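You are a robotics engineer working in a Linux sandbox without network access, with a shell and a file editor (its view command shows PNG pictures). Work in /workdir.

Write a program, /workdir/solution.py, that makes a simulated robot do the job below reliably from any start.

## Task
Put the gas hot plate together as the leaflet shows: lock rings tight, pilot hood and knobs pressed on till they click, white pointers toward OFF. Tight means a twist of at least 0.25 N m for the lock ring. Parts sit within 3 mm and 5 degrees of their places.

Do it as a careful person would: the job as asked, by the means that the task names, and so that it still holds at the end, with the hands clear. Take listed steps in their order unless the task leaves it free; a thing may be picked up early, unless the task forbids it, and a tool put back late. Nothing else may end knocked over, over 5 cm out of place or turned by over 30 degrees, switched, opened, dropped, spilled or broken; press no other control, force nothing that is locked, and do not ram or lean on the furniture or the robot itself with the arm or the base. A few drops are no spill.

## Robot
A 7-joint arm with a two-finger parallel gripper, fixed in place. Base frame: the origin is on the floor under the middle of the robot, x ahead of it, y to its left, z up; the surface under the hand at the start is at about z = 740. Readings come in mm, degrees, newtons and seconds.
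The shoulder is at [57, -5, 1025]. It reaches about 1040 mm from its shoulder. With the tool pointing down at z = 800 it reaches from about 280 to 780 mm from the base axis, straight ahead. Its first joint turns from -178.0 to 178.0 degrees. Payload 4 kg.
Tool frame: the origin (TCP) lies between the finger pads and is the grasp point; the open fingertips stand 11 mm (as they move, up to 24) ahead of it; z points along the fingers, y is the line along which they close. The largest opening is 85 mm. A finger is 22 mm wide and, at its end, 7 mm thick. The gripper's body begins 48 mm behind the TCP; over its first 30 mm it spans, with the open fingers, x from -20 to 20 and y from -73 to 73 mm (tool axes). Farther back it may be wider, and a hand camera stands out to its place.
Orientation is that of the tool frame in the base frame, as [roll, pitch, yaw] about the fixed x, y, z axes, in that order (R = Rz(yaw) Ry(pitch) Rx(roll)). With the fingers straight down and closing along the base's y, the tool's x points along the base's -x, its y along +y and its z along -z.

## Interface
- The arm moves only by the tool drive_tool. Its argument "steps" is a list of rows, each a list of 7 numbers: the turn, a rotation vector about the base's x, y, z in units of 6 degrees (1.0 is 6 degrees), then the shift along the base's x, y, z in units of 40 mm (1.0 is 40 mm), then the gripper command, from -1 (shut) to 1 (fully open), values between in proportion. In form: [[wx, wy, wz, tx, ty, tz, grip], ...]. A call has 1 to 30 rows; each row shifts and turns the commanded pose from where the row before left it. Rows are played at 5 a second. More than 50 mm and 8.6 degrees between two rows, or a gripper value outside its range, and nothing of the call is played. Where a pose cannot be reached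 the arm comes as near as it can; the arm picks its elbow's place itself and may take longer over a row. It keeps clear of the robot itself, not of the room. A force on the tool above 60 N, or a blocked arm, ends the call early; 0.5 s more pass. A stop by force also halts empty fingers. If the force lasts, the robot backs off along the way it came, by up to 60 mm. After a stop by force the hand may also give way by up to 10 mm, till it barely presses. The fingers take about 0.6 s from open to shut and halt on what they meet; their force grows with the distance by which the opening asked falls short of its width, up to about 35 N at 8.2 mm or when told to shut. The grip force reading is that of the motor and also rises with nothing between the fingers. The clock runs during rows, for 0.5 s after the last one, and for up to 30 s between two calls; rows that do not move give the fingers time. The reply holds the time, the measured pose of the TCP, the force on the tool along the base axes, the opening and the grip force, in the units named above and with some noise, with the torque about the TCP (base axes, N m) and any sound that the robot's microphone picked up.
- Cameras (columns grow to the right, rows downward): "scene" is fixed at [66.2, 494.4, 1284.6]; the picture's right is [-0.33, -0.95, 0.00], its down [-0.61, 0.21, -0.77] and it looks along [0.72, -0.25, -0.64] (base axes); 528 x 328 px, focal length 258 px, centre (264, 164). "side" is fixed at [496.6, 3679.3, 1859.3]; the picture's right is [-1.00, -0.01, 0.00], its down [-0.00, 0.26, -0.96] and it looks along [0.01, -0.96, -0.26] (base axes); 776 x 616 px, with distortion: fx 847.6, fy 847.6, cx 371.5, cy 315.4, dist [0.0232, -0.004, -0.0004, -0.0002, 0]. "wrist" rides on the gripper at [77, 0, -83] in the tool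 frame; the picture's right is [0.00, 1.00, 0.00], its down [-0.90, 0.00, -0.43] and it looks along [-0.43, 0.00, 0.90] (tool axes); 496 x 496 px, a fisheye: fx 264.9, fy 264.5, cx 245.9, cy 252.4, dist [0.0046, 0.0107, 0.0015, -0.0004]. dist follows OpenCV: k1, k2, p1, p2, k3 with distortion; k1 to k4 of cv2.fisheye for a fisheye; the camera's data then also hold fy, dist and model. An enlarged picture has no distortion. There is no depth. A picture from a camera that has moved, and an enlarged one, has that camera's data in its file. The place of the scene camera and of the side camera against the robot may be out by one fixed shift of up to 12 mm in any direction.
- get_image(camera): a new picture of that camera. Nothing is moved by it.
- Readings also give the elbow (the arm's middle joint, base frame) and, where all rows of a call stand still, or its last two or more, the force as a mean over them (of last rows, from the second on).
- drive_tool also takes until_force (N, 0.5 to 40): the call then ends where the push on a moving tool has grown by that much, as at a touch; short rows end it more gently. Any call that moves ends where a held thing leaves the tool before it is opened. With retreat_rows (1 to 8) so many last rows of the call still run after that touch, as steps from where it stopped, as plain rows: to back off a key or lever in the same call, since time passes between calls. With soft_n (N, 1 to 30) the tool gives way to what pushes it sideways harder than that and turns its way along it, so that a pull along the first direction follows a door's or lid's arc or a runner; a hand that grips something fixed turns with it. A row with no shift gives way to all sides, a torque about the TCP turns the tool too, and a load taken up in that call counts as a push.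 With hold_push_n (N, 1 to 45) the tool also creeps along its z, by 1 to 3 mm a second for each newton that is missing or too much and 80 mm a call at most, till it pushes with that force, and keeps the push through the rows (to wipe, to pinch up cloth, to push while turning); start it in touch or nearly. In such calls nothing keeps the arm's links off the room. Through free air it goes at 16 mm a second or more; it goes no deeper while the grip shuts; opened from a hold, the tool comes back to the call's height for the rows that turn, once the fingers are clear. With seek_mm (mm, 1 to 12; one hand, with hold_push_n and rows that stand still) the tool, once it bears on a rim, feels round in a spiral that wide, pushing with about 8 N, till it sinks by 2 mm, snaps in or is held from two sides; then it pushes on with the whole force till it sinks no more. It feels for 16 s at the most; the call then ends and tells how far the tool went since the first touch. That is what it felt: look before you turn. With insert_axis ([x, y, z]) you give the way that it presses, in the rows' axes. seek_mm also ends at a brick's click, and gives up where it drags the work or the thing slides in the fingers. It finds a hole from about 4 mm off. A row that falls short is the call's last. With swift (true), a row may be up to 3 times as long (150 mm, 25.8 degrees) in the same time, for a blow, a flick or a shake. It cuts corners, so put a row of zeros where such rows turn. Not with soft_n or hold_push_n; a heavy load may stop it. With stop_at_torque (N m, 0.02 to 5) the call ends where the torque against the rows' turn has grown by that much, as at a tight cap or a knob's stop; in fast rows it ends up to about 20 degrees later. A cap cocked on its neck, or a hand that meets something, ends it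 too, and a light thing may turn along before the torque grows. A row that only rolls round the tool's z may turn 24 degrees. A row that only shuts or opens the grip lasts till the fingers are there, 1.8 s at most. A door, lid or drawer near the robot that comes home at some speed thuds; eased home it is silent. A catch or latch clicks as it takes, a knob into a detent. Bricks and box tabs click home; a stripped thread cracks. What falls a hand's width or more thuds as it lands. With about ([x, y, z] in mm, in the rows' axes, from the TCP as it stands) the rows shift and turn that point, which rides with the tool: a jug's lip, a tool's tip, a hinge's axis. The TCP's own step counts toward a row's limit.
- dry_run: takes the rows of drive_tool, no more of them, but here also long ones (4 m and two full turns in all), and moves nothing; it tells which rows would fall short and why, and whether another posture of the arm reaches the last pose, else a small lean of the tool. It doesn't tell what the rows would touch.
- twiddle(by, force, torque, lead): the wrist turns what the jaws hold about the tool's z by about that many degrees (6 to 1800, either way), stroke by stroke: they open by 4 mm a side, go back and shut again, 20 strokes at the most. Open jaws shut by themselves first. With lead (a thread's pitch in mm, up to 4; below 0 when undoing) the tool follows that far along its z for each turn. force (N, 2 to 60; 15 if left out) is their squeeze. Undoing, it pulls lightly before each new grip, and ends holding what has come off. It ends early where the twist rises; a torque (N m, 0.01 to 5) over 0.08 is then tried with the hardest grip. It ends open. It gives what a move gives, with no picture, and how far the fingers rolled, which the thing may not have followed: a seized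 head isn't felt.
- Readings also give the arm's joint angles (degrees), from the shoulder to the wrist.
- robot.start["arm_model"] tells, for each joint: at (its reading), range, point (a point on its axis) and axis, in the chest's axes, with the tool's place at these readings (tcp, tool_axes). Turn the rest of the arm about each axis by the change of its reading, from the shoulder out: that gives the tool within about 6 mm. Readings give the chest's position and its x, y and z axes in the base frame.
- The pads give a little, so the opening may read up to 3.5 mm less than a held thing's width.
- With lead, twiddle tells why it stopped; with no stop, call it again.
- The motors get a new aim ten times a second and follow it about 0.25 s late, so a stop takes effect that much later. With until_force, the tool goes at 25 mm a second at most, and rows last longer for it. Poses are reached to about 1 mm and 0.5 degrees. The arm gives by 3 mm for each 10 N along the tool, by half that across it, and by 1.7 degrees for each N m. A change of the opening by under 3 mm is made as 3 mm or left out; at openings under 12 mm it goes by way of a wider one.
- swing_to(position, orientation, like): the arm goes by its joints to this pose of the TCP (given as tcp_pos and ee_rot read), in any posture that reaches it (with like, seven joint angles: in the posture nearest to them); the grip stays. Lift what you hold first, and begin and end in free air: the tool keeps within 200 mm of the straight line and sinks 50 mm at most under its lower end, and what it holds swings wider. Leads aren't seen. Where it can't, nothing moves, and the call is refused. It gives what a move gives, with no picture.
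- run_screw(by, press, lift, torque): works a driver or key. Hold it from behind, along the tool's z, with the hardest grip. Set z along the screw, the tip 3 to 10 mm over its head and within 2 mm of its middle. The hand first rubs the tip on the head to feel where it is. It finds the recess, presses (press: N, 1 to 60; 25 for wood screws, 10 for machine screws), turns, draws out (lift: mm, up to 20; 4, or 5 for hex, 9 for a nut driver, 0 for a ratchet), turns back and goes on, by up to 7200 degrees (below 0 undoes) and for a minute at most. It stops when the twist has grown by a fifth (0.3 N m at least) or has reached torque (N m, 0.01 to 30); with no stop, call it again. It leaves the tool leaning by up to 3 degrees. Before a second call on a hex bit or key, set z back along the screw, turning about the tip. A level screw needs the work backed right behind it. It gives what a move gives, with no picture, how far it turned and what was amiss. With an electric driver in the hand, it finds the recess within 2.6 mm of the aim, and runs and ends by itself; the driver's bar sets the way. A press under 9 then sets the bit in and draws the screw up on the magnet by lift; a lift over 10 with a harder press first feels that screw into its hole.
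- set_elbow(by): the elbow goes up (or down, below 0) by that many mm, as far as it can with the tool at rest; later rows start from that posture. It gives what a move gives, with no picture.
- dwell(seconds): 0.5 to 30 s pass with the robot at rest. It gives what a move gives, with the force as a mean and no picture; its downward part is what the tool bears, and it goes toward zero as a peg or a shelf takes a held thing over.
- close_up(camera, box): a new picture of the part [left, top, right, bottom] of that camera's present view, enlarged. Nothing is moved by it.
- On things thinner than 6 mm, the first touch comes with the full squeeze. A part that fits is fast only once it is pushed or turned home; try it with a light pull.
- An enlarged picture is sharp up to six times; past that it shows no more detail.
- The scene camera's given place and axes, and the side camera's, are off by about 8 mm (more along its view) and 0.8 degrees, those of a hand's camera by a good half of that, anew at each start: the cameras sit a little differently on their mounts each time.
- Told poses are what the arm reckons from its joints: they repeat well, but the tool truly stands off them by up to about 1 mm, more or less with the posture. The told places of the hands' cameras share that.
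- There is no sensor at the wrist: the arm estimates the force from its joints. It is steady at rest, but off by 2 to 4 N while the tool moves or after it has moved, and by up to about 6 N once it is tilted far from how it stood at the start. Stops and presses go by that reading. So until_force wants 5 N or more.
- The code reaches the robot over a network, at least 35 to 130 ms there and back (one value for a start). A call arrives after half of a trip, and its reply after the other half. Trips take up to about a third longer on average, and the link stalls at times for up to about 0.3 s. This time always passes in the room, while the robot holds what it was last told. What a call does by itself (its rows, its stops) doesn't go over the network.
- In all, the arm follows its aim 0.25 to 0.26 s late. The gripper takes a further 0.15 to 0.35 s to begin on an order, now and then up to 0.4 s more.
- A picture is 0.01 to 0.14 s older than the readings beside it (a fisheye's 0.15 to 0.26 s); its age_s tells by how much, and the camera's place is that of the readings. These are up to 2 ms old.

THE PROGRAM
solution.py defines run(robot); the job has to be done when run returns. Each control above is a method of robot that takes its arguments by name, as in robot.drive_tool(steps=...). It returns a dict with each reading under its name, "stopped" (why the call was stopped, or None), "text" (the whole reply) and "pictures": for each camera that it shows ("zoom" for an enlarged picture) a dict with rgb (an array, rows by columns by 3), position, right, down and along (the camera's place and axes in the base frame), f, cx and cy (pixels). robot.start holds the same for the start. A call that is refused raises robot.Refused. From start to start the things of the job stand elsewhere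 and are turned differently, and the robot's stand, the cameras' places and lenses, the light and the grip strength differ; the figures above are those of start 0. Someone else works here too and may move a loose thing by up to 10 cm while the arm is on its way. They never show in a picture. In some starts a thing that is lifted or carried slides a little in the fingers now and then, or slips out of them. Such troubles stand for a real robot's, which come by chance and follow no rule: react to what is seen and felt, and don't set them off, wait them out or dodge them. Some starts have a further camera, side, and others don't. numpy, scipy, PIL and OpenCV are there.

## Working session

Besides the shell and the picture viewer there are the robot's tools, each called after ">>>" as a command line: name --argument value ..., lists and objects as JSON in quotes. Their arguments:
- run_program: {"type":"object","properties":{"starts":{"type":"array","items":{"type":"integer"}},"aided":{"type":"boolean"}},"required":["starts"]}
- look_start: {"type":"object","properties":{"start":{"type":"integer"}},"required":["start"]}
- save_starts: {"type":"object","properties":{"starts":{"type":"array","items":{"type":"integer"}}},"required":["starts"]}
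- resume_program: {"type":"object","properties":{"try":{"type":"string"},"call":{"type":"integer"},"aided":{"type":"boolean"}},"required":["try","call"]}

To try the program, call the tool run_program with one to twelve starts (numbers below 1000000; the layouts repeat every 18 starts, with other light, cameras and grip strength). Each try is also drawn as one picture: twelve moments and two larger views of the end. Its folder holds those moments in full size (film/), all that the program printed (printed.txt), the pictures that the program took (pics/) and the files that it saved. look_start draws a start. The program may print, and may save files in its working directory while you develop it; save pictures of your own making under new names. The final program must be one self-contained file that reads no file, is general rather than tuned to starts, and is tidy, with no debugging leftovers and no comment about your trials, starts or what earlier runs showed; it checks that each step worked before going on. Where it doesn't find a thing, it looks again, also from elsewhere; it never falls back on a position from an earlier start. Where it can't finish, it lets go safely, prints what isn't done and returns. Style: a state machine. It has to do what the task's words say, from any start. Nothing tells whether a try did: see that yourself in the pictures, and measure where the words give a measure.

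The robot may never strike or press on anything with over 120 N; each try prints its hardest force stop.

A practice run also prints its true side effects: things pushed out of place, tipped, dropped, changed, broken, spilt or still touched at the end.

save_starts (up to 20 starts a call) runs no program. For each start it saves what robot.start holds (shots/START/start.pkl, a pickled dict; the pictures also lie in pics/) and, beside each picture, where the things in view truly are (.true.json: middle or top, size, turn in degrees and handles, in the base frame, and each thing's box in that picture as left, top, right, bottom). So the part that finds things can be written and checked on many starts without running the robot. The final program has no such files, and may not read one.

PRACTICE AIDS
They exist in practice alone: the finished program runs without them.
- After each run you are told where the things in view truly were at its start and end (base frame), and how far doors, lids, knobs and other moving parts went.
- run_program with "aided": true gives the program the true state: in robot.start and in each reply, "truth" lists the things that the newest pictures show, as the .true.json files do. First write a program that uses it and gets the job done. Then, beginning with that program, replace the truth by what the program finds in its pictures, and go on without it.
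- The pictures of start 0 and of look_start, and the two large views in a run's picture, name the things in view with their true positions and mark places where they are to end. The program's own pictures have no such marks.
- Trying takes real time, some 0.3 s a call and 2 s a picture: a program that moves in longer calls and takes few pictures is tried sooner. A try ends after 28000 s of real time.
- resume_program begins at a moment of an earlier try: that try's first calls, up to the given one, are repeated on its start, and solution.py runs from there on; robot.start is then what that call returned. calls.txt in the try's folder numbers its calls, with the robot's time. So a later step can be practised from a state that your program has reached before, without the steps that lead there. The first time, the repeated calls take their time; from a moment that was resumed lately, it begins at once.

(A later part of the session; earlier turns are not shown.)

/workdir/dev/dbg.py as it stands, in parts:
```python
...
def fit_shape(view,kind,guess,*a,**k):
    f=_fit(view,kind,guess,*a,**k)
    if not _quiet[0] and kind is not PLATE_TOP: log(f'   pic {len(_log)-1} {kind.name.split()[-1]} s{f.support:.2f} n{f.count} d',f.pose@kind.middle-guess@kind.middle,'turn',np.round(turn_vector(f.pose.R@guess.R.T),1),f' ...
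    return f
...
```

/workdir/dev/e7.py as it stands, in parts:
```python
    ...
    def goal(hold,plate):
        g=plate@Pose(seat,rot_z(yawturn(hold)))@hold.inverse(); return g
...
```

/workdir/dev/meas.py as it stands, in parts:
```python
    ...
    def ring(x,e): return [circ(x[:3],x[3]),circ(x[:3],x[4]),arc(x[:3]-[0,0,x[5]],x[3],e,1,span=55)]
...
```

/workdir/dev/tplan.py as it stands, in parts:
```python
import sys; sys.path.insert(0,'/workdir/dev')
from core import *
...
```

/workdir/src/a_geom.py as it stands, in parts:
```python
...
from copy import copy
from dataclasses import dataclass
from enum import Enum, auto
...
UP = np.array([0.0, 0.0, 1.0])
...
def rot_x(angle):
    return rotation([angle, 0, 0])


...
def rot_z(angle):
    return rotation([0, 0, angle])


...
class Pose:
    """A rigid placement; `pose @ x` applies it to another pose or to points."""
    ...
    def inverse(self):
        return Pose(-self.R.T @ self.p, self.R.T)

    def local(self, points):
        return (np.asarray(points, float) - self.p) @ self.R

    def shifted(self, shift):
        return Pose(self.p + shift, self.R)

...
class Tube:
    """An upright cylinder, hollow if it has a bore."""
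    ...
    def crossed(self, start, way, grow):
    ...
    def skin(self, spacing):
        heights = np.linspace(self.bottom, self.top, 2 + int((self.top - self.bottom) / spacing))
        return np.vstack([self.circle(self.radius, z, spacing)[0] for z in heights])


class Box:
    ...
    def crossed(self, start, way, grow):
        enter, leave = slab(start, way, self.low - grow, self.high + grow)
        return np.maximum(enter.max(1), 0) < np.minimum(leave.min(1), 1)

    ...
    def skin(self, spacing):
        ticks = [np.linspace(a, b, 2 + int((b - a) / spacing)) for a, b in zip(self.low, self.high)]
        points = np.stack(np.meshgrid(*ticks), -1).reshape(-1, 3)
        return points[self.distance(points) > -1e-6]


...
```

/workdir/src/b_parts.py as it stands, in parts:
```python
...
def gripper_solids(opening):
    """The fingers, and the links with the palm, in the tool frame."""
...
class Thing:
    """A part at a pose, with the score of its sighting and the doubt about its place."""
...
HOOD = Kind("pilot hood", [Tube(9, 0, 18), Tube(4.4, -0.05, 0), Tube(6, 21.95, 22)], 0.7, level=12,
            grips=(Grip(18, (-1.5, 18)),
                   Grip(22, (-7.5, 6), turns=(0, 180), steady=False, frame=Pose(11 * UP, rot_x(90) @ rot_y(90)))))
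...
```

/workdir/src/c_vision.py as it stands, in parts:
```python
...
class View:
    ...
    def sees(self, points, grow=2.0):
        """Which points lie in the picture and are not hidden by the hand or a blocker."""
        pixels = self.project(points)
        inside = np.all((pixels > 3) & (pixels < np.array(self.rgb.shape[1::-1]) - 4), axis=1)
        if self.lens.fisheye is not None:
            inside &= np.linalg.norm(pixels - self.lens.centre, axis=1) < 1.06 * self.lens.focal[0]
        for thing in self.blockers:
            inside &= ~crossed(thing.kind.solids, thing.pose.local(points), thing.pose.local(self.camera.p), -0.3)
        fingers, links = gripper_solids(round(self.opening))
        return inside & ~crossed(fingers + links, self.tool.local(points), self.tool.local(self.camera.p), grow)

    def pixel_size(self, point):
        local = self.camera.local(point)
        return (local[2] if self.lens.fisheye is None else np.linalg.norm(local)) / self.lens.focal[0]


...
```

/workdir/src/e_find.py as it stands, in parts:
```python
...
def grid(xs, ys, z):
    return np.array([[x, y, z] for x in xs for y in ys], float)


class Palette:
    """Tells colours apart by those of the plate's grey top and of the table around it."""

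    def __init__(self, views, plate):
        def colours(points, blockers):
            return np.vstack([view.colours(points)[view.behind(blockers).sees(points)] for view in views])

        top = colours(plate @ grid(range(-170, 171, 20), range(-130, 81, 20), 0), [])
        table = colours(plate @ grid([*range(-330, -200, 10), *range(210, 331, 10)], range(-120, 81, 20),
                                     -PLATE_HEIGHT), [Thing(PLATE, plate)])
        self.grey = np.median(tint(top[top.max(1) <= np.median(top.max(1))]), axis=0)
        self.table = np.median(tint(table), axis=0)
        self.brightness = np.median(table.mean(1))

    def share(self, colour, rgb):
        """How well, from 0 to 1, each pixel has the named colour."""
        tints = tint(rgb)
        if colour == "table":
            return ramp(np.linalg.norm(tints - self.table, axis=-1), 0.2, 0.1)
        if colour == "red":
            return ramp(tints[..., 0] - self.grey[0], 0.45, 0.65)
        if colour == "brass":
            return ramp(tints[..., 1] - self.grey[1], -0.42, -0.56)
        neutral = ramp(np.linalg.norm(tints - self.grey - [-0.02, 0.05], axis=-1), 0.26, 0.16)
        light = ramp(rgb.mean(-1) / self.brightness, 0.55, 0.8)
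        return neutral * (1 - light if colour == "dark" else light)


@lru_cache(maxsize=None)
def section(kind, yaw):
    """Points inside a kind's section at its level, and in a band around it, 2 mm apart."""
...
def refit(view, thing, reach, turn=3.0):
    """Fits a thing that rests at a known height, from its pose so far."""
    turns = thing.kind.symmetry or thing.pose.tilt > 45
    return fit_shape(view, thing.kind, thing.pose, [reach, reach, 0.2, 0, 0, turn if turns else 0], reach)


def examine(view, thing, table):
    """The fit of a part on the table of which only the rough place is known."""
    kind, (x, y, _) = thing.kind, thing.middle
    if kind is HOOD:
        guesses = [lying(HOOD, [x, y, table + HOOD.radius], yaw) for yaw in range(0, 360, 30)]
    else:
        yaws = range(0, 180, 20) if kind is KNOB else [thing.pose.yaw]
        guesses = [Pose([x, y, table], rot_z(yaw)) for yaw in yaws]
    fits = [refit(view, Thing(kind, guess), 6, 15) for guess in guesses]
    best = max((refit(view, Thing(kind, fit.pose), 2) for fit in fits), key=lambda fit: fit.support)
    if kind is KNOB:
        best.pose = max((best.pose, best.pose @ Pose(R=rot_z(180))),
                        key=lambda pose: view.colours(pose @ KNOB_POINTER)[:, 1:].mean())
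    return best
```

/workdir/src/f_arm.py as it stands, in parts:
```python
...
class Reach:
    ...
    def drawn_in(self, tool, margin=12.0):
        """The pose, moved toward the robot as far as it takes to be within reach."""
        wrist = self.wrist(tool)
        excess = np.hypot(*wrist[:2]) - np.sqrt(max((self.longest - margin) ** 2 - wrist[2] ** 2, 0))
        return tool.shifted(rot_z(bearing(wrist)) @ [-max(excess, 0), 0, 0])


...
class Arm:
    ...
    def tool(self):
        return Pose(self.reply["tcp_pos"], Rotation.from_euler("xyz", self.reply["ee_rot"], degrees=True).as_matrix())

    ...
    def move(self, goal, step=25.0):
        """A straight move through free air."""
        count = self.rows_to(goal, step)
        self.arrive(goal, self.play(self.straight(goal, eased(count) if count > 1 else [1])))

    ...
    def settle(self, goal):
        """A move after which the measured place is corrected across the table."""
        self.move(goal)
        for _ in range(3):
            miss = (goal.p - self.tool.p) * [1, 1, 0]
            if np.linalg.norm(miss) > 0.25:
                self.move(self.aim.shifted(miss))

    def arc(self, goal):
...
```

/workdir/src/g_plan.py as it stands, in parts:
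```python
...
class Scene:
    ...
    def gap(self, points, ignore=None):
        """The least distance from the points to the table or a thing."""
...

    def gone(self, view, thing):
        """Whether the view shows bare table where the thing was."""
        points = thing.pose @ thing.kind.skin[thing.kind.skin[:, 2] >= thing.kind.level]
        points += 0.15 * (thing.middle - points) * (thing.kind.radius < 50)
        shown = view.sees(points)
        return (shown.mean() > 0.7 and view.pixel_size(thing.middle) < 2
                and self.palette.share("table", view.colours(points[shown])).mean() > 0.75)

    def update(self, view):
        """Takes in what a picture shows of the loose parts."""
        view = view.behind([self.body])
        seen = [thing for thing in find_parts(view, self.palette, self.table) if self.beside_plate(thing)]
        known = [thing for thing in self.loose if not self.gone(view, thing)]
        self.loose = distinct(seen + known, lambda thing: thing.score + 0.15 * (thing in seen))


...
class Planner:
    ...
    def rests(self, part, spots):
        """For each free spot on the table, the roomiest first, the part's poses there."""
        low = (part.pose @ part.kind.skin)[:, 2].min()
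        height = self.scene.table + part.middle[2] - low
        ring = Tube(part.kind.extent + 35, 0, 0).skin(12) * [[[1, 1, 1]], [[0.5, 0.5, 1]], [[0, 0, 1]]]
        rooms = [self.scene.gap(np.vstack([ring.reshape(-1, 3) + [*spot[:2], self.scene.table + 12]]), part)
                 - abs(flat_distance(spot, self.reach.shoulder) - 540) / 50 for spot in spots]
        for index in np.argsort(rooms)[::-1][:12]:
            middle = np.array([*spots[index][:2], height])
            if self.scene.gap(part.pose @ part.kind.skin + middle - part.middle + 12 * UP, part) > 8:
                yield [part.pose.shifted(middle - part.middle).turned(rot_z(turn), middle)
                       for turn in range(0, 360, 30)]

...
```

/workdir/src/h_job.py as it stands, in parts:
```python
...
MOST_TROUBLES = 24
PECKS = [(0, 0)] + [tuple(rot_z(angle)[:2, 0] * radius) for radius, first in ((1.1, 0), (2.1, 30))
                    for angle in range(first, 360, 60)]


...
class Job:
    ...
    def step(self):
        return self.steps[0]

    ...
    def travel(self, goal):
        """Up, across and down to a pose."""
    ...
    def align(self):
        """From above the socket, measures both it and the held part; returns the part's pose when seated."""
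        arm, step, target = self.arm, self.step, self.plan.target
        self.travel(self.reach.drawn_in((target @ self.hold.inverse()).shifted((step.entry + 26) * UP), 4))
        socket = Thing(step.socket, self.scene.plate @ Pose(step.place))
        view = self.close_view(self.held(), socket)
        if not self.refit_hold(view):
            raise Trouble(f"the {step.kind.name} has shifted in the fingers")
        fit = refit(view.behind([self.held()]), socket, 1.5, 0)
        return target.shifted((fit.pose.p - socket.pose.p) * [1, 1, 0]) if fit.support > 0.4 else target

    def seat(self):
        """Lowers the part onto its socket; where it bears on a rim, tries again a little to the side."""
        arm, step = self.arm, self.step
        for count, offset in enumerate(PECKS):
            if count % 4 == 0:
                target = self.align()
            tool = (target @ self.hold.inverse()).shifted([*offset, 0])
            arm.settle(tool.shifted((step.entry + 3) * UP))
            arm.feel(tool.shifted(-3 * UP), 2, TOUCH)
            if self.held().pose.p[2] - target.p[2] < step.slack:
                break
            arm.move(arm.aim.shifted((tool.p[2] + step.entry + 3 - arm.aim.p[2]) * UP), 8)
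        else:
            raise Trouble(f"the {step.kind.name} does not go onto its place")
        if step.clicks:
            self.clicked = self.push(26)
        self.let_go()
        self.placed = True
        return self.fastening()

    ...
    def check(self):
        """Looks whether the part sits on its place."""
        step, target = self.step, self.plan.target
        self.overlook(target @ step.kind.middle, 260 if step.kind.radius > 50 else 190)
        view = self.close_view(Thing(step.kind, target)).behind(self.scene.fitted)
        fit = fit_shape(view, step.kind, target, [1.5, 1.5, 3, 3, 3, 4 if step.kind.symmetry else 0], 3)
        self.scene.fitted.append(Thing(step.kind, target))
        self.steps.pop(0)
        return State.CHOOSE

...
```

View /tmp/s.png

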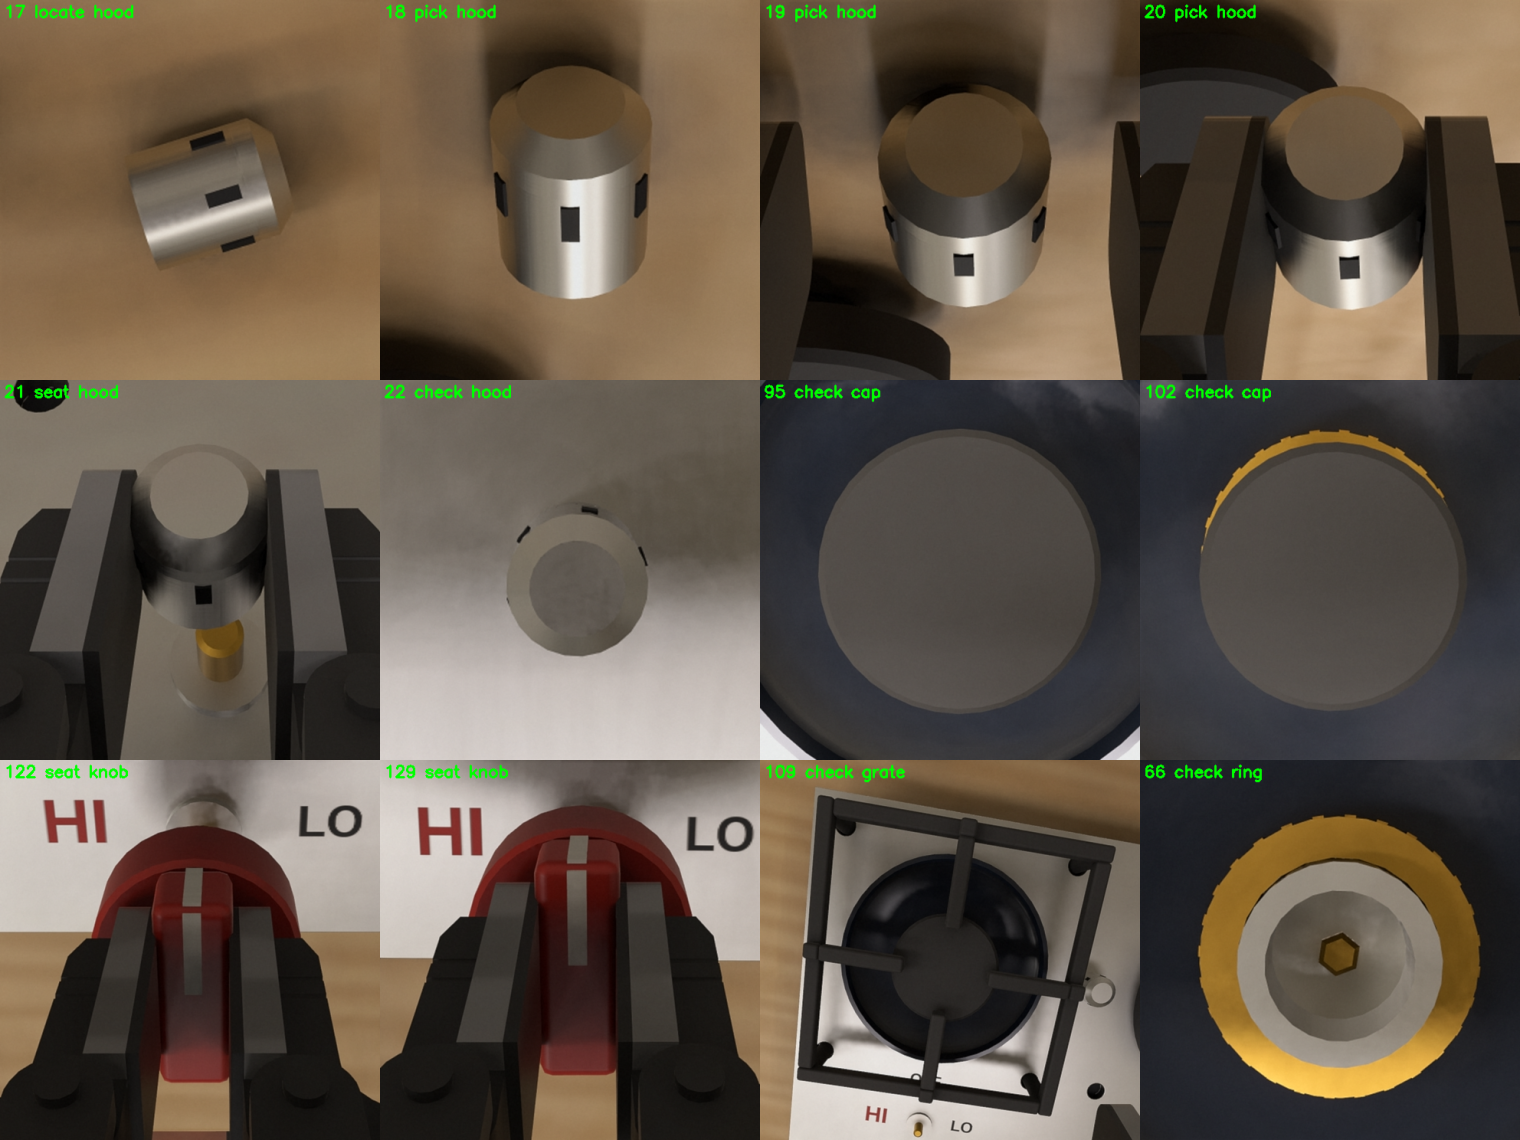

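```bash
cd /workdir && cat > dev/ed.py <<'E'
def sub(f,*pairs):
    p='/workdir/'+(f if '/' in f else 'src/'+f); s=open(p).read()
    for a,b in zip(pairs[::2],pairs[1::2]):
        if s.count(a)!=1: print('!!! MATCHES',s.count(a),f,a[:70])
        s=s.replace(a,b)
    open(p,'w').write(s)
def cut(f,start,end,new):
    p='/workdir/'+(f if '/' in f else 'src/'+f); s=open(p).read(); a=s.index(start); b=s.index(end,a+1) if end else len(s)
    open(p,'w').write(s[:a]+new+s[b:])
E
python3 - <<'E'
import sys; sys.path.insert(0,'/workdir/dev')
from ed import *
cut('g_plan.py','    def gone(','    def update(','''    def gone(self, view, thing):
        """Whether the view shows bare table where the thing was."""
        points = thing.middle + disc(thing.kind.radius)
        return (view.sees(points).all() and view.pixel_size(thing.middle) < 2
                and self.palette.share("table", view.colours(points)).mean() > 0.92)

''')
sub('g_plan.py','''        ring = Tube(part.kind.extent + 35, 0, 0).skin(12) * [[[1, 1, 1]], [[0.5, 0.5, 1]], [[0, 0, 1]]]
        rooms = [self.scene.gap(np.vstack([ring.reshape(-1, 3) + [*spot[:2], self.scene.table + 12]]), part)
''','''        rooms = [self.scene.gap(disc(part.kind.extent + 35) + [*spot[:2], self.scene.table + 12], part)
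''')
sub('e_find.py','''class Palette:''','''def disc(radius):
    points = grid(*[np.linspace(-radius, radius, 15)] * 2, 0)
    return points[np.linalg.norm(points, axis=1) <= radius]


class Palette:''',
'''    best = max((refit(view, Thing(kind, fit.pose), 2) for fit in fits), key=lambda fit: fit.support)
''','''    best = max((refit(view, Thing(kind, fit.pose), 2) for fit in fits), key=lambda fit: fit.support)
    if kind is HOOD:
        centred = best.pose @ Pose(HOOD.middle)
        best = max((refit(view, Thing(kind, centred @ Pose(slide * UP, rot_x(turn)) @ Pose(-HOOD.middle)), 1.2)
                    for turn in (0, 180) for slide in (-4, -2, 0, 2, 4)), key=lambda fit: fit.support)
''')
sub('f_arm.py','''        for _ in range(3):
            miss = (goal.p - self.tool.p) * [1, 1, 0]
            if np.linalg.norm(miss) > 0.25:
                self.move(self.aim.shifted(miss))
''','''        for _ in range(3):
            miss = (goal.p - self.tool.p) * [1, 1, 0]
            if np.linalg.norm(miss) > 0.45:
                self.move(self.aim.shifted(0.55 * miss))
''')
sub('h_job.py','''PECKS = [(0, 0)] + [tuple(rot_z(angle)[:2, 0] * radius) for radius, first in ((1.1, 0), (2.1, 30))
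                    for angle in range(first, 360, 60)]
''','''PECKS = [rot_z(137.5 * count)[:, 0] * 0.55 * np.sqrt(count) for count in range(20)]
''',
'''.shifted([*offset, 0])''','''.shifted(offset)''',
'''            if count % 4 == 0:''','''            if count % 5 == 0:''',
'''            arm.settle(tool.shifted((step.entry + 3) * UP))''','''            arm.settle(tool.shifted((step.entry + 3.5) * UP))''',
'''        self.travel(self.reach.drawn_in((target @ self.hold.inverse()).shifted((step.entry + 26) * UP), 4))
        socket = Thing(step.socket, self.scene.plate @ Pose(step.place))
''','''        socket = Thing(step.socket, self.scene.plate @ Pose(step.place))
        points = socket.pose @ step.socket.skin

        def hidden(tool):
            part = tool @ self.hold
            return (crossed(step.kind.solids, part.local(points), self.hold.local(arm.mount.p))
                    | hand_hides(tool.local(points), arm.mount.p, arm.opening)).sum()

        hovers = [self.reach.drawn_in((target @ self.hold.inverse()).shifted(shift), 4)
                  for shift in grid((0, -14, 14), (0, -14, 14), step.entry + 26)]
        self.travel(min(hovers, key=hidden))
''',
'''        fit = fit_shape(view, step.kind, target, [1.5''','''        fit = fit_shape(view, replace(step.kind, colour="grey"), target, [1.5''')
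sub('a_geom.py','from dataclasses import dataclass','from dataclasses import dataclass, replace')
sub('c_vision.py','''        fingers, links = gripper_solids(round(self.opening))
        return inside & ~crossed(fingers + links, self.tool.local(points), self.tool.local(self.camera.p), grow)''',
'''        return inside & ~hand_hides(self.tool.local(points), self.tool.local(self.camera.p), self.opening, grow)''')
sub('b_parts.py','''@lru_cache(maxsize=None)
def hand_points''','''def hand_hides(points, eye, opening, grow=2.0):
    """Which points the gripper hides from the eye; all in the tool frame."""
    fingers, links = gripper_solids(round(opening))
    return crossed(fingers + links, points, eye, grow)


@lru_cache(maxsize=None)
def hand_points''')
E
dev/build.sh dbg.py
cat > dev/summ.py <<'E'
import sys,glob,re
for d in sorted(glob.glob('/workdir/runs/'+sys.argv[1]+'*')):
    L=open(d+'/out.txt').read().split('\n'); print('==',d.split('/')[-1],[l for l in L if l.startswith('FINISH')][-1:] )
    st=''; pecks=[]; n=0
    for l in L:
        if re.match('[A-Z]',l):
            if st.startswith('SEAT'): pecks.append(st.split('#')[0].split()[-1][:2]+str(n))
            st=l; n=0
            if l.startswith(('PRESS','SET_ASIDE','Traceback')) or (l.startswith('SURVEY') and 'hood' not in l): print('  ',l)
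        elif 'feel' in l: n+=1
        elif 'TROUBLE' in l: print('  ',st.split(' t=')[0],'|',l.split('|')[0].split('; the comm')[0][11:130])
        elif 'heard' in l and 'snap' not in l: print('  ',st.split(' t=')[0],l.strip()[:130])
        elif 'pic' in l:
            m=re.search(r' s(\d\.\d+)',l); e=re.search(r'err \[(.*?)\]',l)
            if float(m.group(1))<float(sys.argv[2] if len(sys.argv)>2 else .45) or (e and max(abs(float(x)) for x in e.group(1).split())>2.6): print('  ',st.split(' ')[0],re.sub(r'\s+',' ',l)[:150])
        elif 'Error' in l: print(l)
    print('   pecks',' '.join(pecks))
E
```

```text
(no output)
```

>>> run_program --starts '[18,22,27,31,20,24]' --aided true

```text
start 18: the program ran to its end; ended at 543 s after 387 calls; force stops 0; side effects: none; picture: runs/013_start18/film.png
truly, at the start (base frame, mm): gas hot plate middle [691.0, 48.0, 786.0], turned -86.0 degrees; drip bowl middle [535.0, 330.0, 748.0], turned -87.0 degrees; large burner head middle [498.0, -112.0, 752.0], turned -151.0 degrees; large burner cap middle [502.0, 144.0, 747.0], turned -104.0 degrees; pan grate middle [756.0, 435.0, 771.0], turned -18.0 degrees; drip bowl middle [565.0, -240.0, 748.0], turned -174.0 degrees; small burner head middle [480.0, 223.0, 752.0], turned -89.0 degrees; small burner cap middle [508.0, -10.0, 747.0], turned -126.0 degrees; pan grate middle [733.0, -246.0, 771.0], turned -89.0 degrees; lock ring middle [535.0, 476.0, 746.0], turned 120.0 degrees; gas knob middle [605.0, 462.0, 753.0], turned -2.0 degrees; lock ring middle [515.0, -486.0, 746.0], turned -108.0 degrees; gas knob middle [781.0, -392.0, 753.0], turned 37.0 degrees; pilot hood middle [745.0, 307.0, 749.0], turned 167.0 degrees
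truly, at the end (base frame, mm): gas hot plate middle [691.0, 48.0, 786.0], turned -86.0 degrees; drip bowl middle [535.0, 330.0, 748.0], turned -87.0 degrees; large burner head middle [498.0, -112.0, 752.0], turned -151.0 degrees; large burner cap middle [502.0, 144.0, 747.0], turned -104.0 degrees; pan grate middle [756.0, 435.0, 771.0], turned -18.0 degrees; drip bowl middle [565.0, -240.0, 748.0], turned -174.0 degrees; small burner head middle [480.0, 223.0, 752.0], turned -89.0 degrees; small burner cap middle [508.0, -10.0, 747.0], turned -126.0 degrees; pan grate middle [733.0, -246.0, 771.0], turned -89.0 degrees; lock ring middle [535.0, 476.0, 746.0], turned 120.0 degrees; gas knob middle [605.0, 462.0, 753.0], turned -2.0 degrees; lock ring middle [515.0, -486.0, 746.0], turned -108.0 degrees; gas knob middle [781.0, -392.0, 753.0], turned 37.0 degrees; pilot hood middle [606.0, -424.0, 751.0], turned -86.0 degrees
SEAT: stopped in row 6: the held thing left the tool; the commanded pose is now the measured one
PICK: the pilot hood does not sit well in the fingers
LOCATE: what looked like a pilot hood is none
LOCATE: what looked like a pilot hood is none
LOCATE: what looked like a pilot hood is none
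LOCATE: what looked like a pilot hood is none
LOCATE: what looked like a pilot hood is none
LOCATE: what looked like a pilot hood is none
LOCATE: what looked like a pilot hood is none
LOCATE: what looked like a pilot hood is none
LOCATE: what looked like a pilot hood is none
LOCATE: what looked like a pilot hood is none
LOCATE: what looked like a pilot hood is none
LOCATE: what looked like a pilot hood is none
LOCATE: what looked like a pilot hood is none
LOCATE: what looked like a pilot hood is none
LOCATE: what looked like a pilot hood is none
LOCATE: what looked like a pilot hood is none
LOCATE: what looked like a pilot hood is none
LOCATE: what looked like a pilot hood is none
LOCATE: what looked like a pilot hood is none
LOCATE: what looked like a pilot hood is none
LOCATE: what looked like a pilot hood is none
LOCATE: what looked like a pilot hood is none
Not done: pilot hood, drip bowl, drip bowl, lock ring, lock ring, large burner head, small burner head, large burner cap, small burner cap, pan grate, pan grate, gas knob, gas knob

start 22: the program ran to its end; ended at 1056 s after 627 calls; force stops 0; side effects: none; picture: runs/013_start22/film.png
truly, at the start (base frame, mm): gas hot plate middle [741.0, -15.0, 786.0], turned 86.0 degrees; drip bowl middle [519.0, 281.0, 748.0], turned -85.0 degrees; large burner head middle [538.0, -116.0, 752.0], turned -64.0 degrees; large burner cap middle [497.0, 91.0, 747.0], turned -8.0 degrees; pan grate middle [766.0, 365.0, 771.0], turned -53.0 degrees; drip bowl middle [541.0, -286.0, 748.0], turned -89.0 degrees; small burner head middle [482.0, 163.0, 752.0], turned -83.0 degrees; small burner cap middle [514.0, -30.0, 747.0], turned -22.0 degrees; pan grate middle [755.0, -394.0, 771.0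], turned 56.0 degrees; lock ring middle [614.0, 399.0, 746.0], turned -162.0 degrees; gas knob middle [495.0, 433.0, 753.0], turned 87.0 degrees; lock ring middle [546.0, -483.0, 746.0], turned 19.0 degrees; gas knob middle [536.0, -411.0, 753.0], turned 166.0 degrees; pilot hood middle [474.0, -193.0, 749.0], turned 52.0 degrees
truly, at the end (base frame, mm): gas hot plate middle [741.0, -15.0, 786.0], turned 86.0 degrees; drip bowl middle [730.0, 77.0, 818.0], turned -104.0 degrees; large burner head middle [717.0, -106.0, 832.0], turned -52.0 degrees; large burner cap middle [717.0, -106.0, 844.0], turned -26.0 degrees; pan grate middle [716.0, -107.0, 833.0], turned -94.0 degrees; drip bowl middle [716.0, -106.0, 818.0], turned -75.0 degrees; small burner head middle [730.0, 78.0, 832.0], turned -87.0 degrees; small burner cap middle [731.0, 77.0, 844.0], turned -11.0 degrees; pan grate middle [730.0, 78.0, 833.0], turned 86.0 degrees; lock ring middle [730.0, 78.0, 819.0], turned -175.0 degrees; gas knob middle [841.0, 70.0, 827.0], turned 87.0 degrees; lock ring middle [716.0, -106.0, 819.0], turned -133.0 degrees; gas knob middle [828.0, -114.0, 827.0], turned 89.0 degrees; pilot hood middle [723.0, -14.0, 825.0], turned 176.0 degrees
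PICK: the drip bowl is not where it was
SEAT: stopped in row 6: the held thing left the tool; the commanded pose is now the measured one
SEAT: stopped in row 5: the held thing left the tool; the commanded pose is now the measured one
The hot plate is put together.

start 27: the program ran to its end; ended at 1263 s after 778 calls; force stops 0; side effects: none; picture: runs/013_start27/film.png
truly, at the start (base frame, mm): gas hot plate middle [715.0, 115.0, 786.0], turned -96.0 degrees; drip bowl middle [652.0, 457.0, 748.0], turned -84.0 degrees; large burner head middle [490.0, -323.0, 752.0], turned 132.0 degrees; large burner cap middle [505.0, 158.0, 747.0], turned 41.0 degrees; pan grate middle [863.0, 490.0, 771.0], turned 82.0 degrees; drip bowl middle [539.0, -156.0, 748.0], turned -89.0 degrees; small burner head middle [500.0, 282.0, 752.0], turned -146.0 degrees; small burner cap middle [509.0, 28.0, 747.0], turned 95.0 degrees; pan grate middle [794.0, -265.0, 771.0], turned -176.0 degrees; lock ring middle [542.0, 510.0, 746.0], turned 81.0 degrees; gas knob middle [553.0, 609.0, 753.0], turned -5.0 degrees; lock ring middle [671.0, -397.0, 746.0], turned -170.0 degrees; gas knob middle [632.0, -311.0, 753.0], turned -104.0 degrees; pilot hood middle [713.0, -111.0, 749.0], turned -2.0 degrees
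truly, at the end (base frame, mm): gas hot plate middle [715.0, 115.0, 786.0], turned -96.0 degrees; drip bowl middle [744.0, 204.0, 818.0], turned -138.0 degrees; large burner head middle [744.0, 204.0, 832.0], turned -168.0 degrees; large burner cap middle [744.0, 204.0, 844.0], turned 48.0 degrees; pan grate middle [743.0, 205.0, 833.0], turned 84.0 degrees; drip bowl middle [723.0, 21.0, 818.0], turned -67.0 degrees; small burner head middle [723.0, 21.0, 832.0], turned -167.0 degrees; small burner cap middle [724.0, 21.0, 844.0], turned 103.0 degrees; pan grate middle [722.0, 23.0, 833.0], turned 174.0 degrees; lock ring middle [743.0, 204.0, 819.0], turned 48.0 degrees; gas knob middle [632.0, 217.0, 827.0], turned -96.0 degrees; lock ring middle [723.0, 22.0, 819.0], turned -166.0 degrees; gas knob middle [611.0, 34.0, 827.0], turned -97.0 degrees; pilot hood middle [733.0, 113.0, 825.0], turned -151.0 degrees
PICK: the pilot hood is not where it was
PICK: the pilot hood is not where it was
PICK: the large burner head is not where it was
PICK: stopped in row 6: the arm was blocked; the commanded pose is now the measured one
PICK: stopped in row 6: the arm was blocked; the commanded pose is now the measured one
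PICK: stopped in row 6: the arm was blocked; the commanded pose is now the measured one
PICK: stopped in row 6: the arm was blocked; the commanded pose is now the measured one
PICK: stopped in row 6: the arm was blocked; the commanded pose is now the measured one
PICK: stopped in row 6: the arm was blocked; the commanded pose is now the measured one
PICK: the arm fell short
RECOVER: the arm fell short
PICK: stopped in row 6: the arm was blocked; the commanded pose is now the measured one
PICK: the arm fell short
RECOVER: the arm fell short
SEAT: the arm fell short
RECOVER: the arm fell short
The hot plate is put together.

start 31: the program ran to its end; ended at 951 s after 535 calls; force stops 0; side effects: none; picture: runs/013_start31/film.png
truly, at the start (base frame, mm): gas hot plate middle [614.0, 312.0, 786.0], turned -51.0 degrees; drip bowl middle [295.0, 411.0, 748.0], turned -52.0 degrees; large burner head middle [541.0, 60.0, 752.0], turned -21.0 degrees; large burner cap middle [423.0, 197.0, 747.0], turned 103.0 degrees; pan grate middle [422.0, 607.0, 771.0], turned 124.0 degrees; drip bowl middle [746.0, 55.0, 748.0], turned -41.0 degrees; small burner head middle [361.0, 289.0, 752.0], turned -93.0 degrees; small burner cap middle [500.0, 141.0, 747.0], turned -16.0 degrees; pan grate middle [901.0, 173.0, 771.0], turned 122.0 degrees; lock ring middle [271.0, 644.0, 746.0], turned 132.0 degrees; gas knob middle [236.0, 523.0, 753.0], turned -167.0 degrees; lock ring middle [991.0, -39.0, 746.0], turned 83.0 degrees; gas knob middle [654.0, -41.0, 753.0], turned -106.0 degrees; pilot hood middle [277.0, 287.0, 749.0], turned -115.0 degrees
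truly, at the end (base frame, mm): gas hot plate middle [614.0, 312.0, 786.0], turned -51.0 degrees; drip bowl middle [570.0, 395.0, 818.0], turned -74.0 degrees; large burner head middle [570.0, 395.0, 832.0], turned 20.0 degrees; large burner cap middle [571.0, 396.0, 844.0], turned 113.0 degrees; pan grate middle [571.0, 395.0, 833.0], turned 129.0 degrees; drip bowl middle [687.0, 252.0, 818.0], turned -17.0 degrees; small burner head middle [687.0, 252.0, 832.0], turned -112.0 degrees; small burner cap middle [687.0, 252.0, 844.0], turned -6.0 degrees; pan grate middle [687.0, 252.0, 833.0], turned 129.0 degrees; lock ring middle [570.0, 394.0, 819.0], turned 138.0 degrees; gas knob middle [483.0, 324.0, 827.0], turned -52.0 degrees; lock ring middle [686.0, 252.0, 819.0], turned 91.0 degrees; gas knob middle [600.0, 181.0, 827.0], turned -51.0 degrees; pilot hood middle [628.0, 323.0, 825.0], turned -161.0 degrees
PICK: the arm fell short
RECOVER: the arm fell short
The hot plate is put together.

start 20: the program ran to its end; ended at 982 s after 589 calls; force stops 0; side effects: none; picture: runs/013_start20/film.png
truly, at the start (base frame, mm): gas hot plate middle [720.0, -11.0, 786.0], turned -93.0 degrees; drip bowl middle [523.0, 297.0, 748.0], turned -84.0 degrees; large burner head middle [490.0, -99.0, 752.0], turned -18.0 degrees; large burner cap middle [478.0, 46.0, 747.0], turned -149.0 degrees; pan grate middle [761.0, 294.0, 771.0], turned 27.0 degrees; drip bowl middle [507.0, -325.0, 748.0], turned -92.0 degrees; small burner head middle [522.0, 183.0, 752.0], turned 91.0 degrees; small burner cap middle [630.0, -250.0, 747.0], turned -120.0 degrees; pan grate middle [802.0, -321.0, 771.0], turned 2.0 degrees; lock ring middle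 [604.0, 429.0, 746.0], turned 61.0 degrees; gas knob middle [820.0, 439.0, 753.0], turned 121.0 degrees; lock ring middle [556.0, -488.0, 746.0], turned 171.0 degrees; gas knob middle [498.0, -179.0, 753.0], turned -61.0 degrees; pilot hood middle [559.0, 58.0, 749.0], turned -115.0 degrees
truly, at the end (base frame, mm): gas hot plate middle [720.0, -11.0, 786.0], turned -93.0 degrees; drip bowl middle [744.0, 80.0, 818.0], turned -116.0 degrees; large burner head middle [743.0, 80.0, 832.0], turned 9.0 degrees; large burner cap middle [744.0, 80.0, 844.0], turned -138.0 degrees; pan grate middle [743.0, 81.0, 833.0], turned -3.0 degrees; drip bowl middle [733.0, -105.0, 818.0], turned -65.0 degrees; small burner head middle [733.0, -104.0, 832.0], turned 74.0 degrees; small burner cap middle [734.0, -104.0, 844.0], turned -48.0 degrees; pan grate middle [733.0, -103.0, 833.0], turned -3.0 degrees; lock ring middle [743.0, 80.0, 819.0], turned 21.0 degrees; gas knob middle [621.0, -98.0, 827.0], turned -94.0 degrees; lock ring middle [733.0, -104.0, 819.0], turned -161.0 degrees; gas knob middle [631.0, 86.0, 827.0], turned -94.0 degrees; pilot hood middle [738.0, -12.0, 825.0], turned -165.0 degrees
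PICK: the lock ring is not where it was
The hot plate is put together.

start 24: the program ran to its end; ended at 1162 s after 687 calls; force stops 0; side effects: none; picture: runs/013_start24/film.png
truly, at the start (base frame, mm): gas hot plate middle [733.0, -36.0, 786.0], turned -85.0 degrees; drip bowl middle [563.0, 239.0, 748.0], turned -93.0 degrees; large burner head middle [542.0, -227.0, 752.0], turned -90.0 degrees; large burner cap middle [533.0, 63.0, 747.0], turned 134.0 degrees; pan grate middle [841.0, 271.0, 771.0], turned 22.0 degrees; drip bowl middle [552.0, -366.0, 748.0], turned -94.0 degrees; small burner head middle [515.0, 369.0, 752.0], turned 35.0 degrees; small burner cap middle [490.0, -105.0, 747.0], turned -74.0 degrees; pan grate middle [766.0, -365.0, 771.0], turned -89.0 degrees; lock ring middle [566.0, 469.0, 746.0], turned 60.0 degrees; gas knob middle [667.0, 312.0, 753.0], turned 101.0 degrees; lock ring middle [711.0, -497.0, 746.0], turned -13.0 degrees; gas knob middle [552.0, -507.0, 753.0], turned -108.0 degrees; pilot hood middle [484.0, -38.0, 749.0], turned -3.0 degrees
truly, at the end (base frame, mm): gas hot plate middle [733.0, -35.0, 786.0], turned -85.0 degrees; drip bowl middle [744.0, 58.0, 818.0], turned -104.0 degrees; large burner head middle [745.0, 57.0, 832.0], turned -56.0 degrees; large burner cap middle [745.0, 57.0, 844.0], turned 123.0 degrees; pan grate middle [760.0, -125.0, 833.0], turned 5.0 degrees; drip bowl middle [758.0, -127.0, 818.0], turned -90.0 degrees; small burner head middle [759.0, -126.0, 832.0], turned -20.0 degrees; small burner cap middle [760.0, -125.0, 844.0], turned -70.0 degrees; pan grate middle [745.0, 58.0, 833.0], turned -85.0 degrees; lock ring middle [744.0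, 58.0, 819.0], turned 0.0 degrees; gas knob middle [632.0, 49.0, 827.0], turned -84.0 degrees; lock ring middle [759.0, -126.0, 819.0], turned -56.0 degrees; gas knob middle [647.0, -135.0, 827.0], turned -86.0 degrees; pilot hood middle [751.0, -34.0, 825.0], turned -158.0 degrees
PICK: the pilot hood is not where it was
PICK: the fingers met something
The hot plate is put together.
```

```bash
cd /workdir && python3 dev/summ.py 013 | awk '!/looked like/ || !s[$0]++' | cut -c1-165 | awk '/013_start18/{f=1} /013_start20/{f=0} !f || n++<16'
```

```text
== 013_start18 ['FINISH pilot hood #385 t=535.2']
   SET_ASIDE pilot hood #72 t=115.8
   SEAT pilot hood #97 | stopped in row 6: the held thing left the tool
   SET_ASIDE pilot hood #122 t=188.7
   PICK  pic 34 hood s0.42 n233 d [0.65 0.18 0.01] turn [-0. -0. -1.] tilt 90.0 err [ 0.8 -0. -0.2] true yaw -141.0 tilt 90 foot 738.0
   PICK  pic 36 hood s0.00 n0 d [0. 0. 0.] turn [0. 0. 0.] tilt 89.9 err [-2. 3.6 42.3] true yaw -86.0 tilt 0 foot 740.0
   PICK pilot hood #134 | the pilot hood does not sit well in the fingers 
   LOCATE  pic 38 examine s0.24 n235 d [-0.96 2.08] yaw 91.8 err [-0.2 2.5 -2.2] true yaw -86.0 tilt 0 foot 740.0
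   LOCATE pilot hood #149 | what looked like a pilot hood is none 
   LOCATE  pic 41 examine s0.22 n233 d [0.41 2.12] yaw 88.7 err [-0.2 2.7 -2.2] true yaw -86.0 tilt 0 foot 740.0
   LOCATE pilot hood #160 | what looked like a pilot hood is none 
   LOCATE  pic 44 examine s0.22 n233 d [-0.69 2.33] yaw 88.5 err [-0.4 2.7 -2.2] true yaw -86.0 tilt 0 foot 740.0
   LOCATE pilot hood #171 | what looked like a pilot hood is none 
   LOCATE  pic 47 examine s0.23 n233 d [0.19 1.98] yaw 88.5 err [-0.6 2.7 -2.2] true yaw -86.0 tilt 0 foot 740.0
   LOCATE pilot hood #182 | what looked like a pilot hood is none 
   LOCATE  pic 50 examine s0.21 n233 d [-0.95 2.01] yaw 88.3 err [-0.6 2.9 -2.2] true yaw -86.0 tilt 0 foot 740.0
== 013_start20 ['FINISH  #587 t=978.0']
   SET_ASIDE pilot hood #72 t=115.9
   SEAT  pic 26 pin s0.34 n161 d [0.12 0.42 0. ] turn [-0. -0. 0.] tilt 0.0 
   PICK  pic 45 ring s0.01 n267 d [ 0.17 -0.22 -0. ] turn [0. 0. 0.] tilt 0.0 err [ -3.5 -78.2 0.3] true yaw 68.0 tilt 0 foot 740.0
   PICK lock ring #189 | the lock ring is not where it was 
   SET_ASIDE gas knob #539 t=913.4
   pecks ho1 bo1 bo1 ri1 ri1 he1 he1 ca1 ca1 gr1 gr1 kn1 kn1
== 013_start22 ['FINISH  #625 t=1050.6']
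   SEAT  pic 21 pin s0.21 n169 d [-0.32 -0.13 -0. ] turn [-0. -0. 0.] tilt 0.0 
   PICK  pic 33 bowl s0.01 n223 d [0.23 0.11 0. ] turn [-0. -0. -0.] tilt 0.0 err [-64.6 26.1 0.2] true yaw -85.0 tilt 0 foot 740.0
   PICK drip bowl #134 | the drip bowl is not where it was 
   SURVEY pan grate #416 t=781.1
   PRESS gas knob #492 t=886.0
   SEAT gas knob #536 #537 drive_tool [489.6, 434.1, 916.9] F [1.4, 2.6, -1.0] w 0.0 heard: thud stopped in row 6: the held thing left the tool
   SEAT gas knob #536 | stopped in row 6: the held thing left the tool
   SEAT gas knob #557 #559 drive_tool [556.1, 397.4, 918.2] F [-0.5, 0.7, 0.1] w 0.0 heard: thud stopped in row 5: the held thing left the tool
   SEAT gas knob #557 | stopped in row 5: the held thing left the tool
   SEAT  pic 122 knob s0.71 n136 d [ 0.93 0.12 -0.2 ] turn [ 0.1 -2. -0.6] tilt 2.1 err [1.1 0.6 4.7] true yaw 86.0 tilt 1 foot 843.0
   PRESS gas knob #602 t=1024.7
   pecks ho2 bo1 bo2 ri1 ri1 he1 he1 ca1 ca1 gr1 gr1 kn1 kn0 kn0 kn1
== 013_start24 ['FINISH  #685 t=1157.3']
   LOCATE  pic 18 examine s0.57 n204 d [-1.73 -6.75] yaw -93.8 err [ 0.6 -6. -0.2] true yaw -3.0 tilt 90 foot 740.0
   PICK  pic 19 hood s0.31 n266 d [-0.8 0.43 -0. ] turn [-0. 0. -0.7] tilt 90.0 err [-0.2 -5.6 -0.2] true yaw -3.0 tilt 90 foot 740.0
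   PICK pilot hood #62 | the pilot hood is not where it was 
   SET_ASIDE pilot hood #86 t=139.3
   SEAT  pic 30 pin s0.44 n170 d [-0.99 -0.16 -0. ] turn [-0. 0. -0.] tilt 0.0 
   PICK pan grate #419 | the fingers met something 
   SURVEY pan grate #466 t=848.1
   SET_ASIDE gas knob #595 t=1032.9
   pecks ho1 bo2 bo1 ri2 ri1 he1 he1 ca1 ca1 gr1 gr1 kn1 kn1
== 013_start27 ['FINISH  #776 t=1258.8']
   LOCATE  pic 17 examine s0.56 n200 d [ 1.7 -1.72] yaw -89.9 err [ 1.1 -2.7 0.5] true yaw -2.0 tilt 90 foot 740.0
   PICK  pic 18 hood s0.33 n289 d [-0.5 -0.06 -0. ] turn [ 0. 0. -0.2] tilt 90.0 err [ 0.6 -2.7 0.5] true yaw -2.0 tilt 90 foot 740.0
   PICK pilot hood #59 | the pilot hood is not where it was 
   LOCATE  pic 20 examine s0.50 n209 d [ 1.58 -2.18] yaw -92.2 err [ 1.3 -2.8 0.5] true yaw -2.0 tilt 90 foot 740.0
   PICK  pic 21 hood s0.33 n288 d [-0.52 0.25 0. ] turn [ 0. -0. 0.7] tilt 90.0 err [ 0.7 -2.5 0.5] true yaw -2.0 tilt 90 foot 740.0
   PICK pilot hood #70 | the pilot hood is not where it was 
   SET_ASIDE pilot hood #94 t=153.1
   CHECK  pic 47 bowl s0.43 n330 d [-0.81 0.12 0.35] turn [ 0.7 -0.3 -0. ] tilt 0.7 err [-1.9 0.4 1.3] true yaw -67.0 tilt 0 foot 810.0
   PICK  pic 65 head s0.04 n216 d [0.2 0.16 0. ] turn [ 0. 0. -0.] tilt 0.0 err [-22.8 -71.6 0.4] true yaw 137.0 tilt 0 foot 740.0
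   PICK large burner head #295 | the large burner head is not where it was 
   CHECK  pic 94 cap s0.31 n102 d [ 1.18 0.33 -0.44] turn [-0. 0.1 0. ] tilt 0.1 err [-0.9 0.6 0.2] true yaw 103.0 tilt 0 foot 837.0
   PICK pan grate #438 | stopped in row 6: the arm was blocked
   PICK pan grate #456 | stopped in row 6: the arm was blocked
   PICK pan grate #474 | stopped in row 6: the arm was blocked
   PICK pan grate #492 | stopped in row 6: the arm was blocked
   PICK pan grate #510 | stopped in row 6: the arm was blocked
   PICK pan grate #528 | stopped in row 6: the arm was blocked
   PICK pan grate #546 | the arm fell short 
   RECOVER pan grate #557 | the arm fell short 
   PICK pan grate #567 | stopped in row 6: the arm was blocked
   PICK pan grate #585 | the arm fell short 
   RECOVER pan grate #596 | the arm fell short 
   SEAT pan grate #619 | the arm fell short 
   RECOVER pan grate #620 #621 drive_tool [763.3, 435.5, 928.9] F [0.3, 0.0, 0.9] w 23.7 heard: thud stops so far: 7
   RECOVER pan grate #620 | the arm fell short 
   pecks ho1 bo1 bo1 ri1 ri1 he1 he1 ca1 ca1 gr0 gr1 gr1 kn1 kn1
== 013_start31 ['FINISH  #533 t=946.3']
   PICK pan grate #400 | the arm fell short 
   RECOVER pan grate #411 | the arm fell short 
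   pecks ho1 bo1 bo1 ri1 ri1 he1 he1 ca1 ca2 gr1 gr1 kn1 kn1
```

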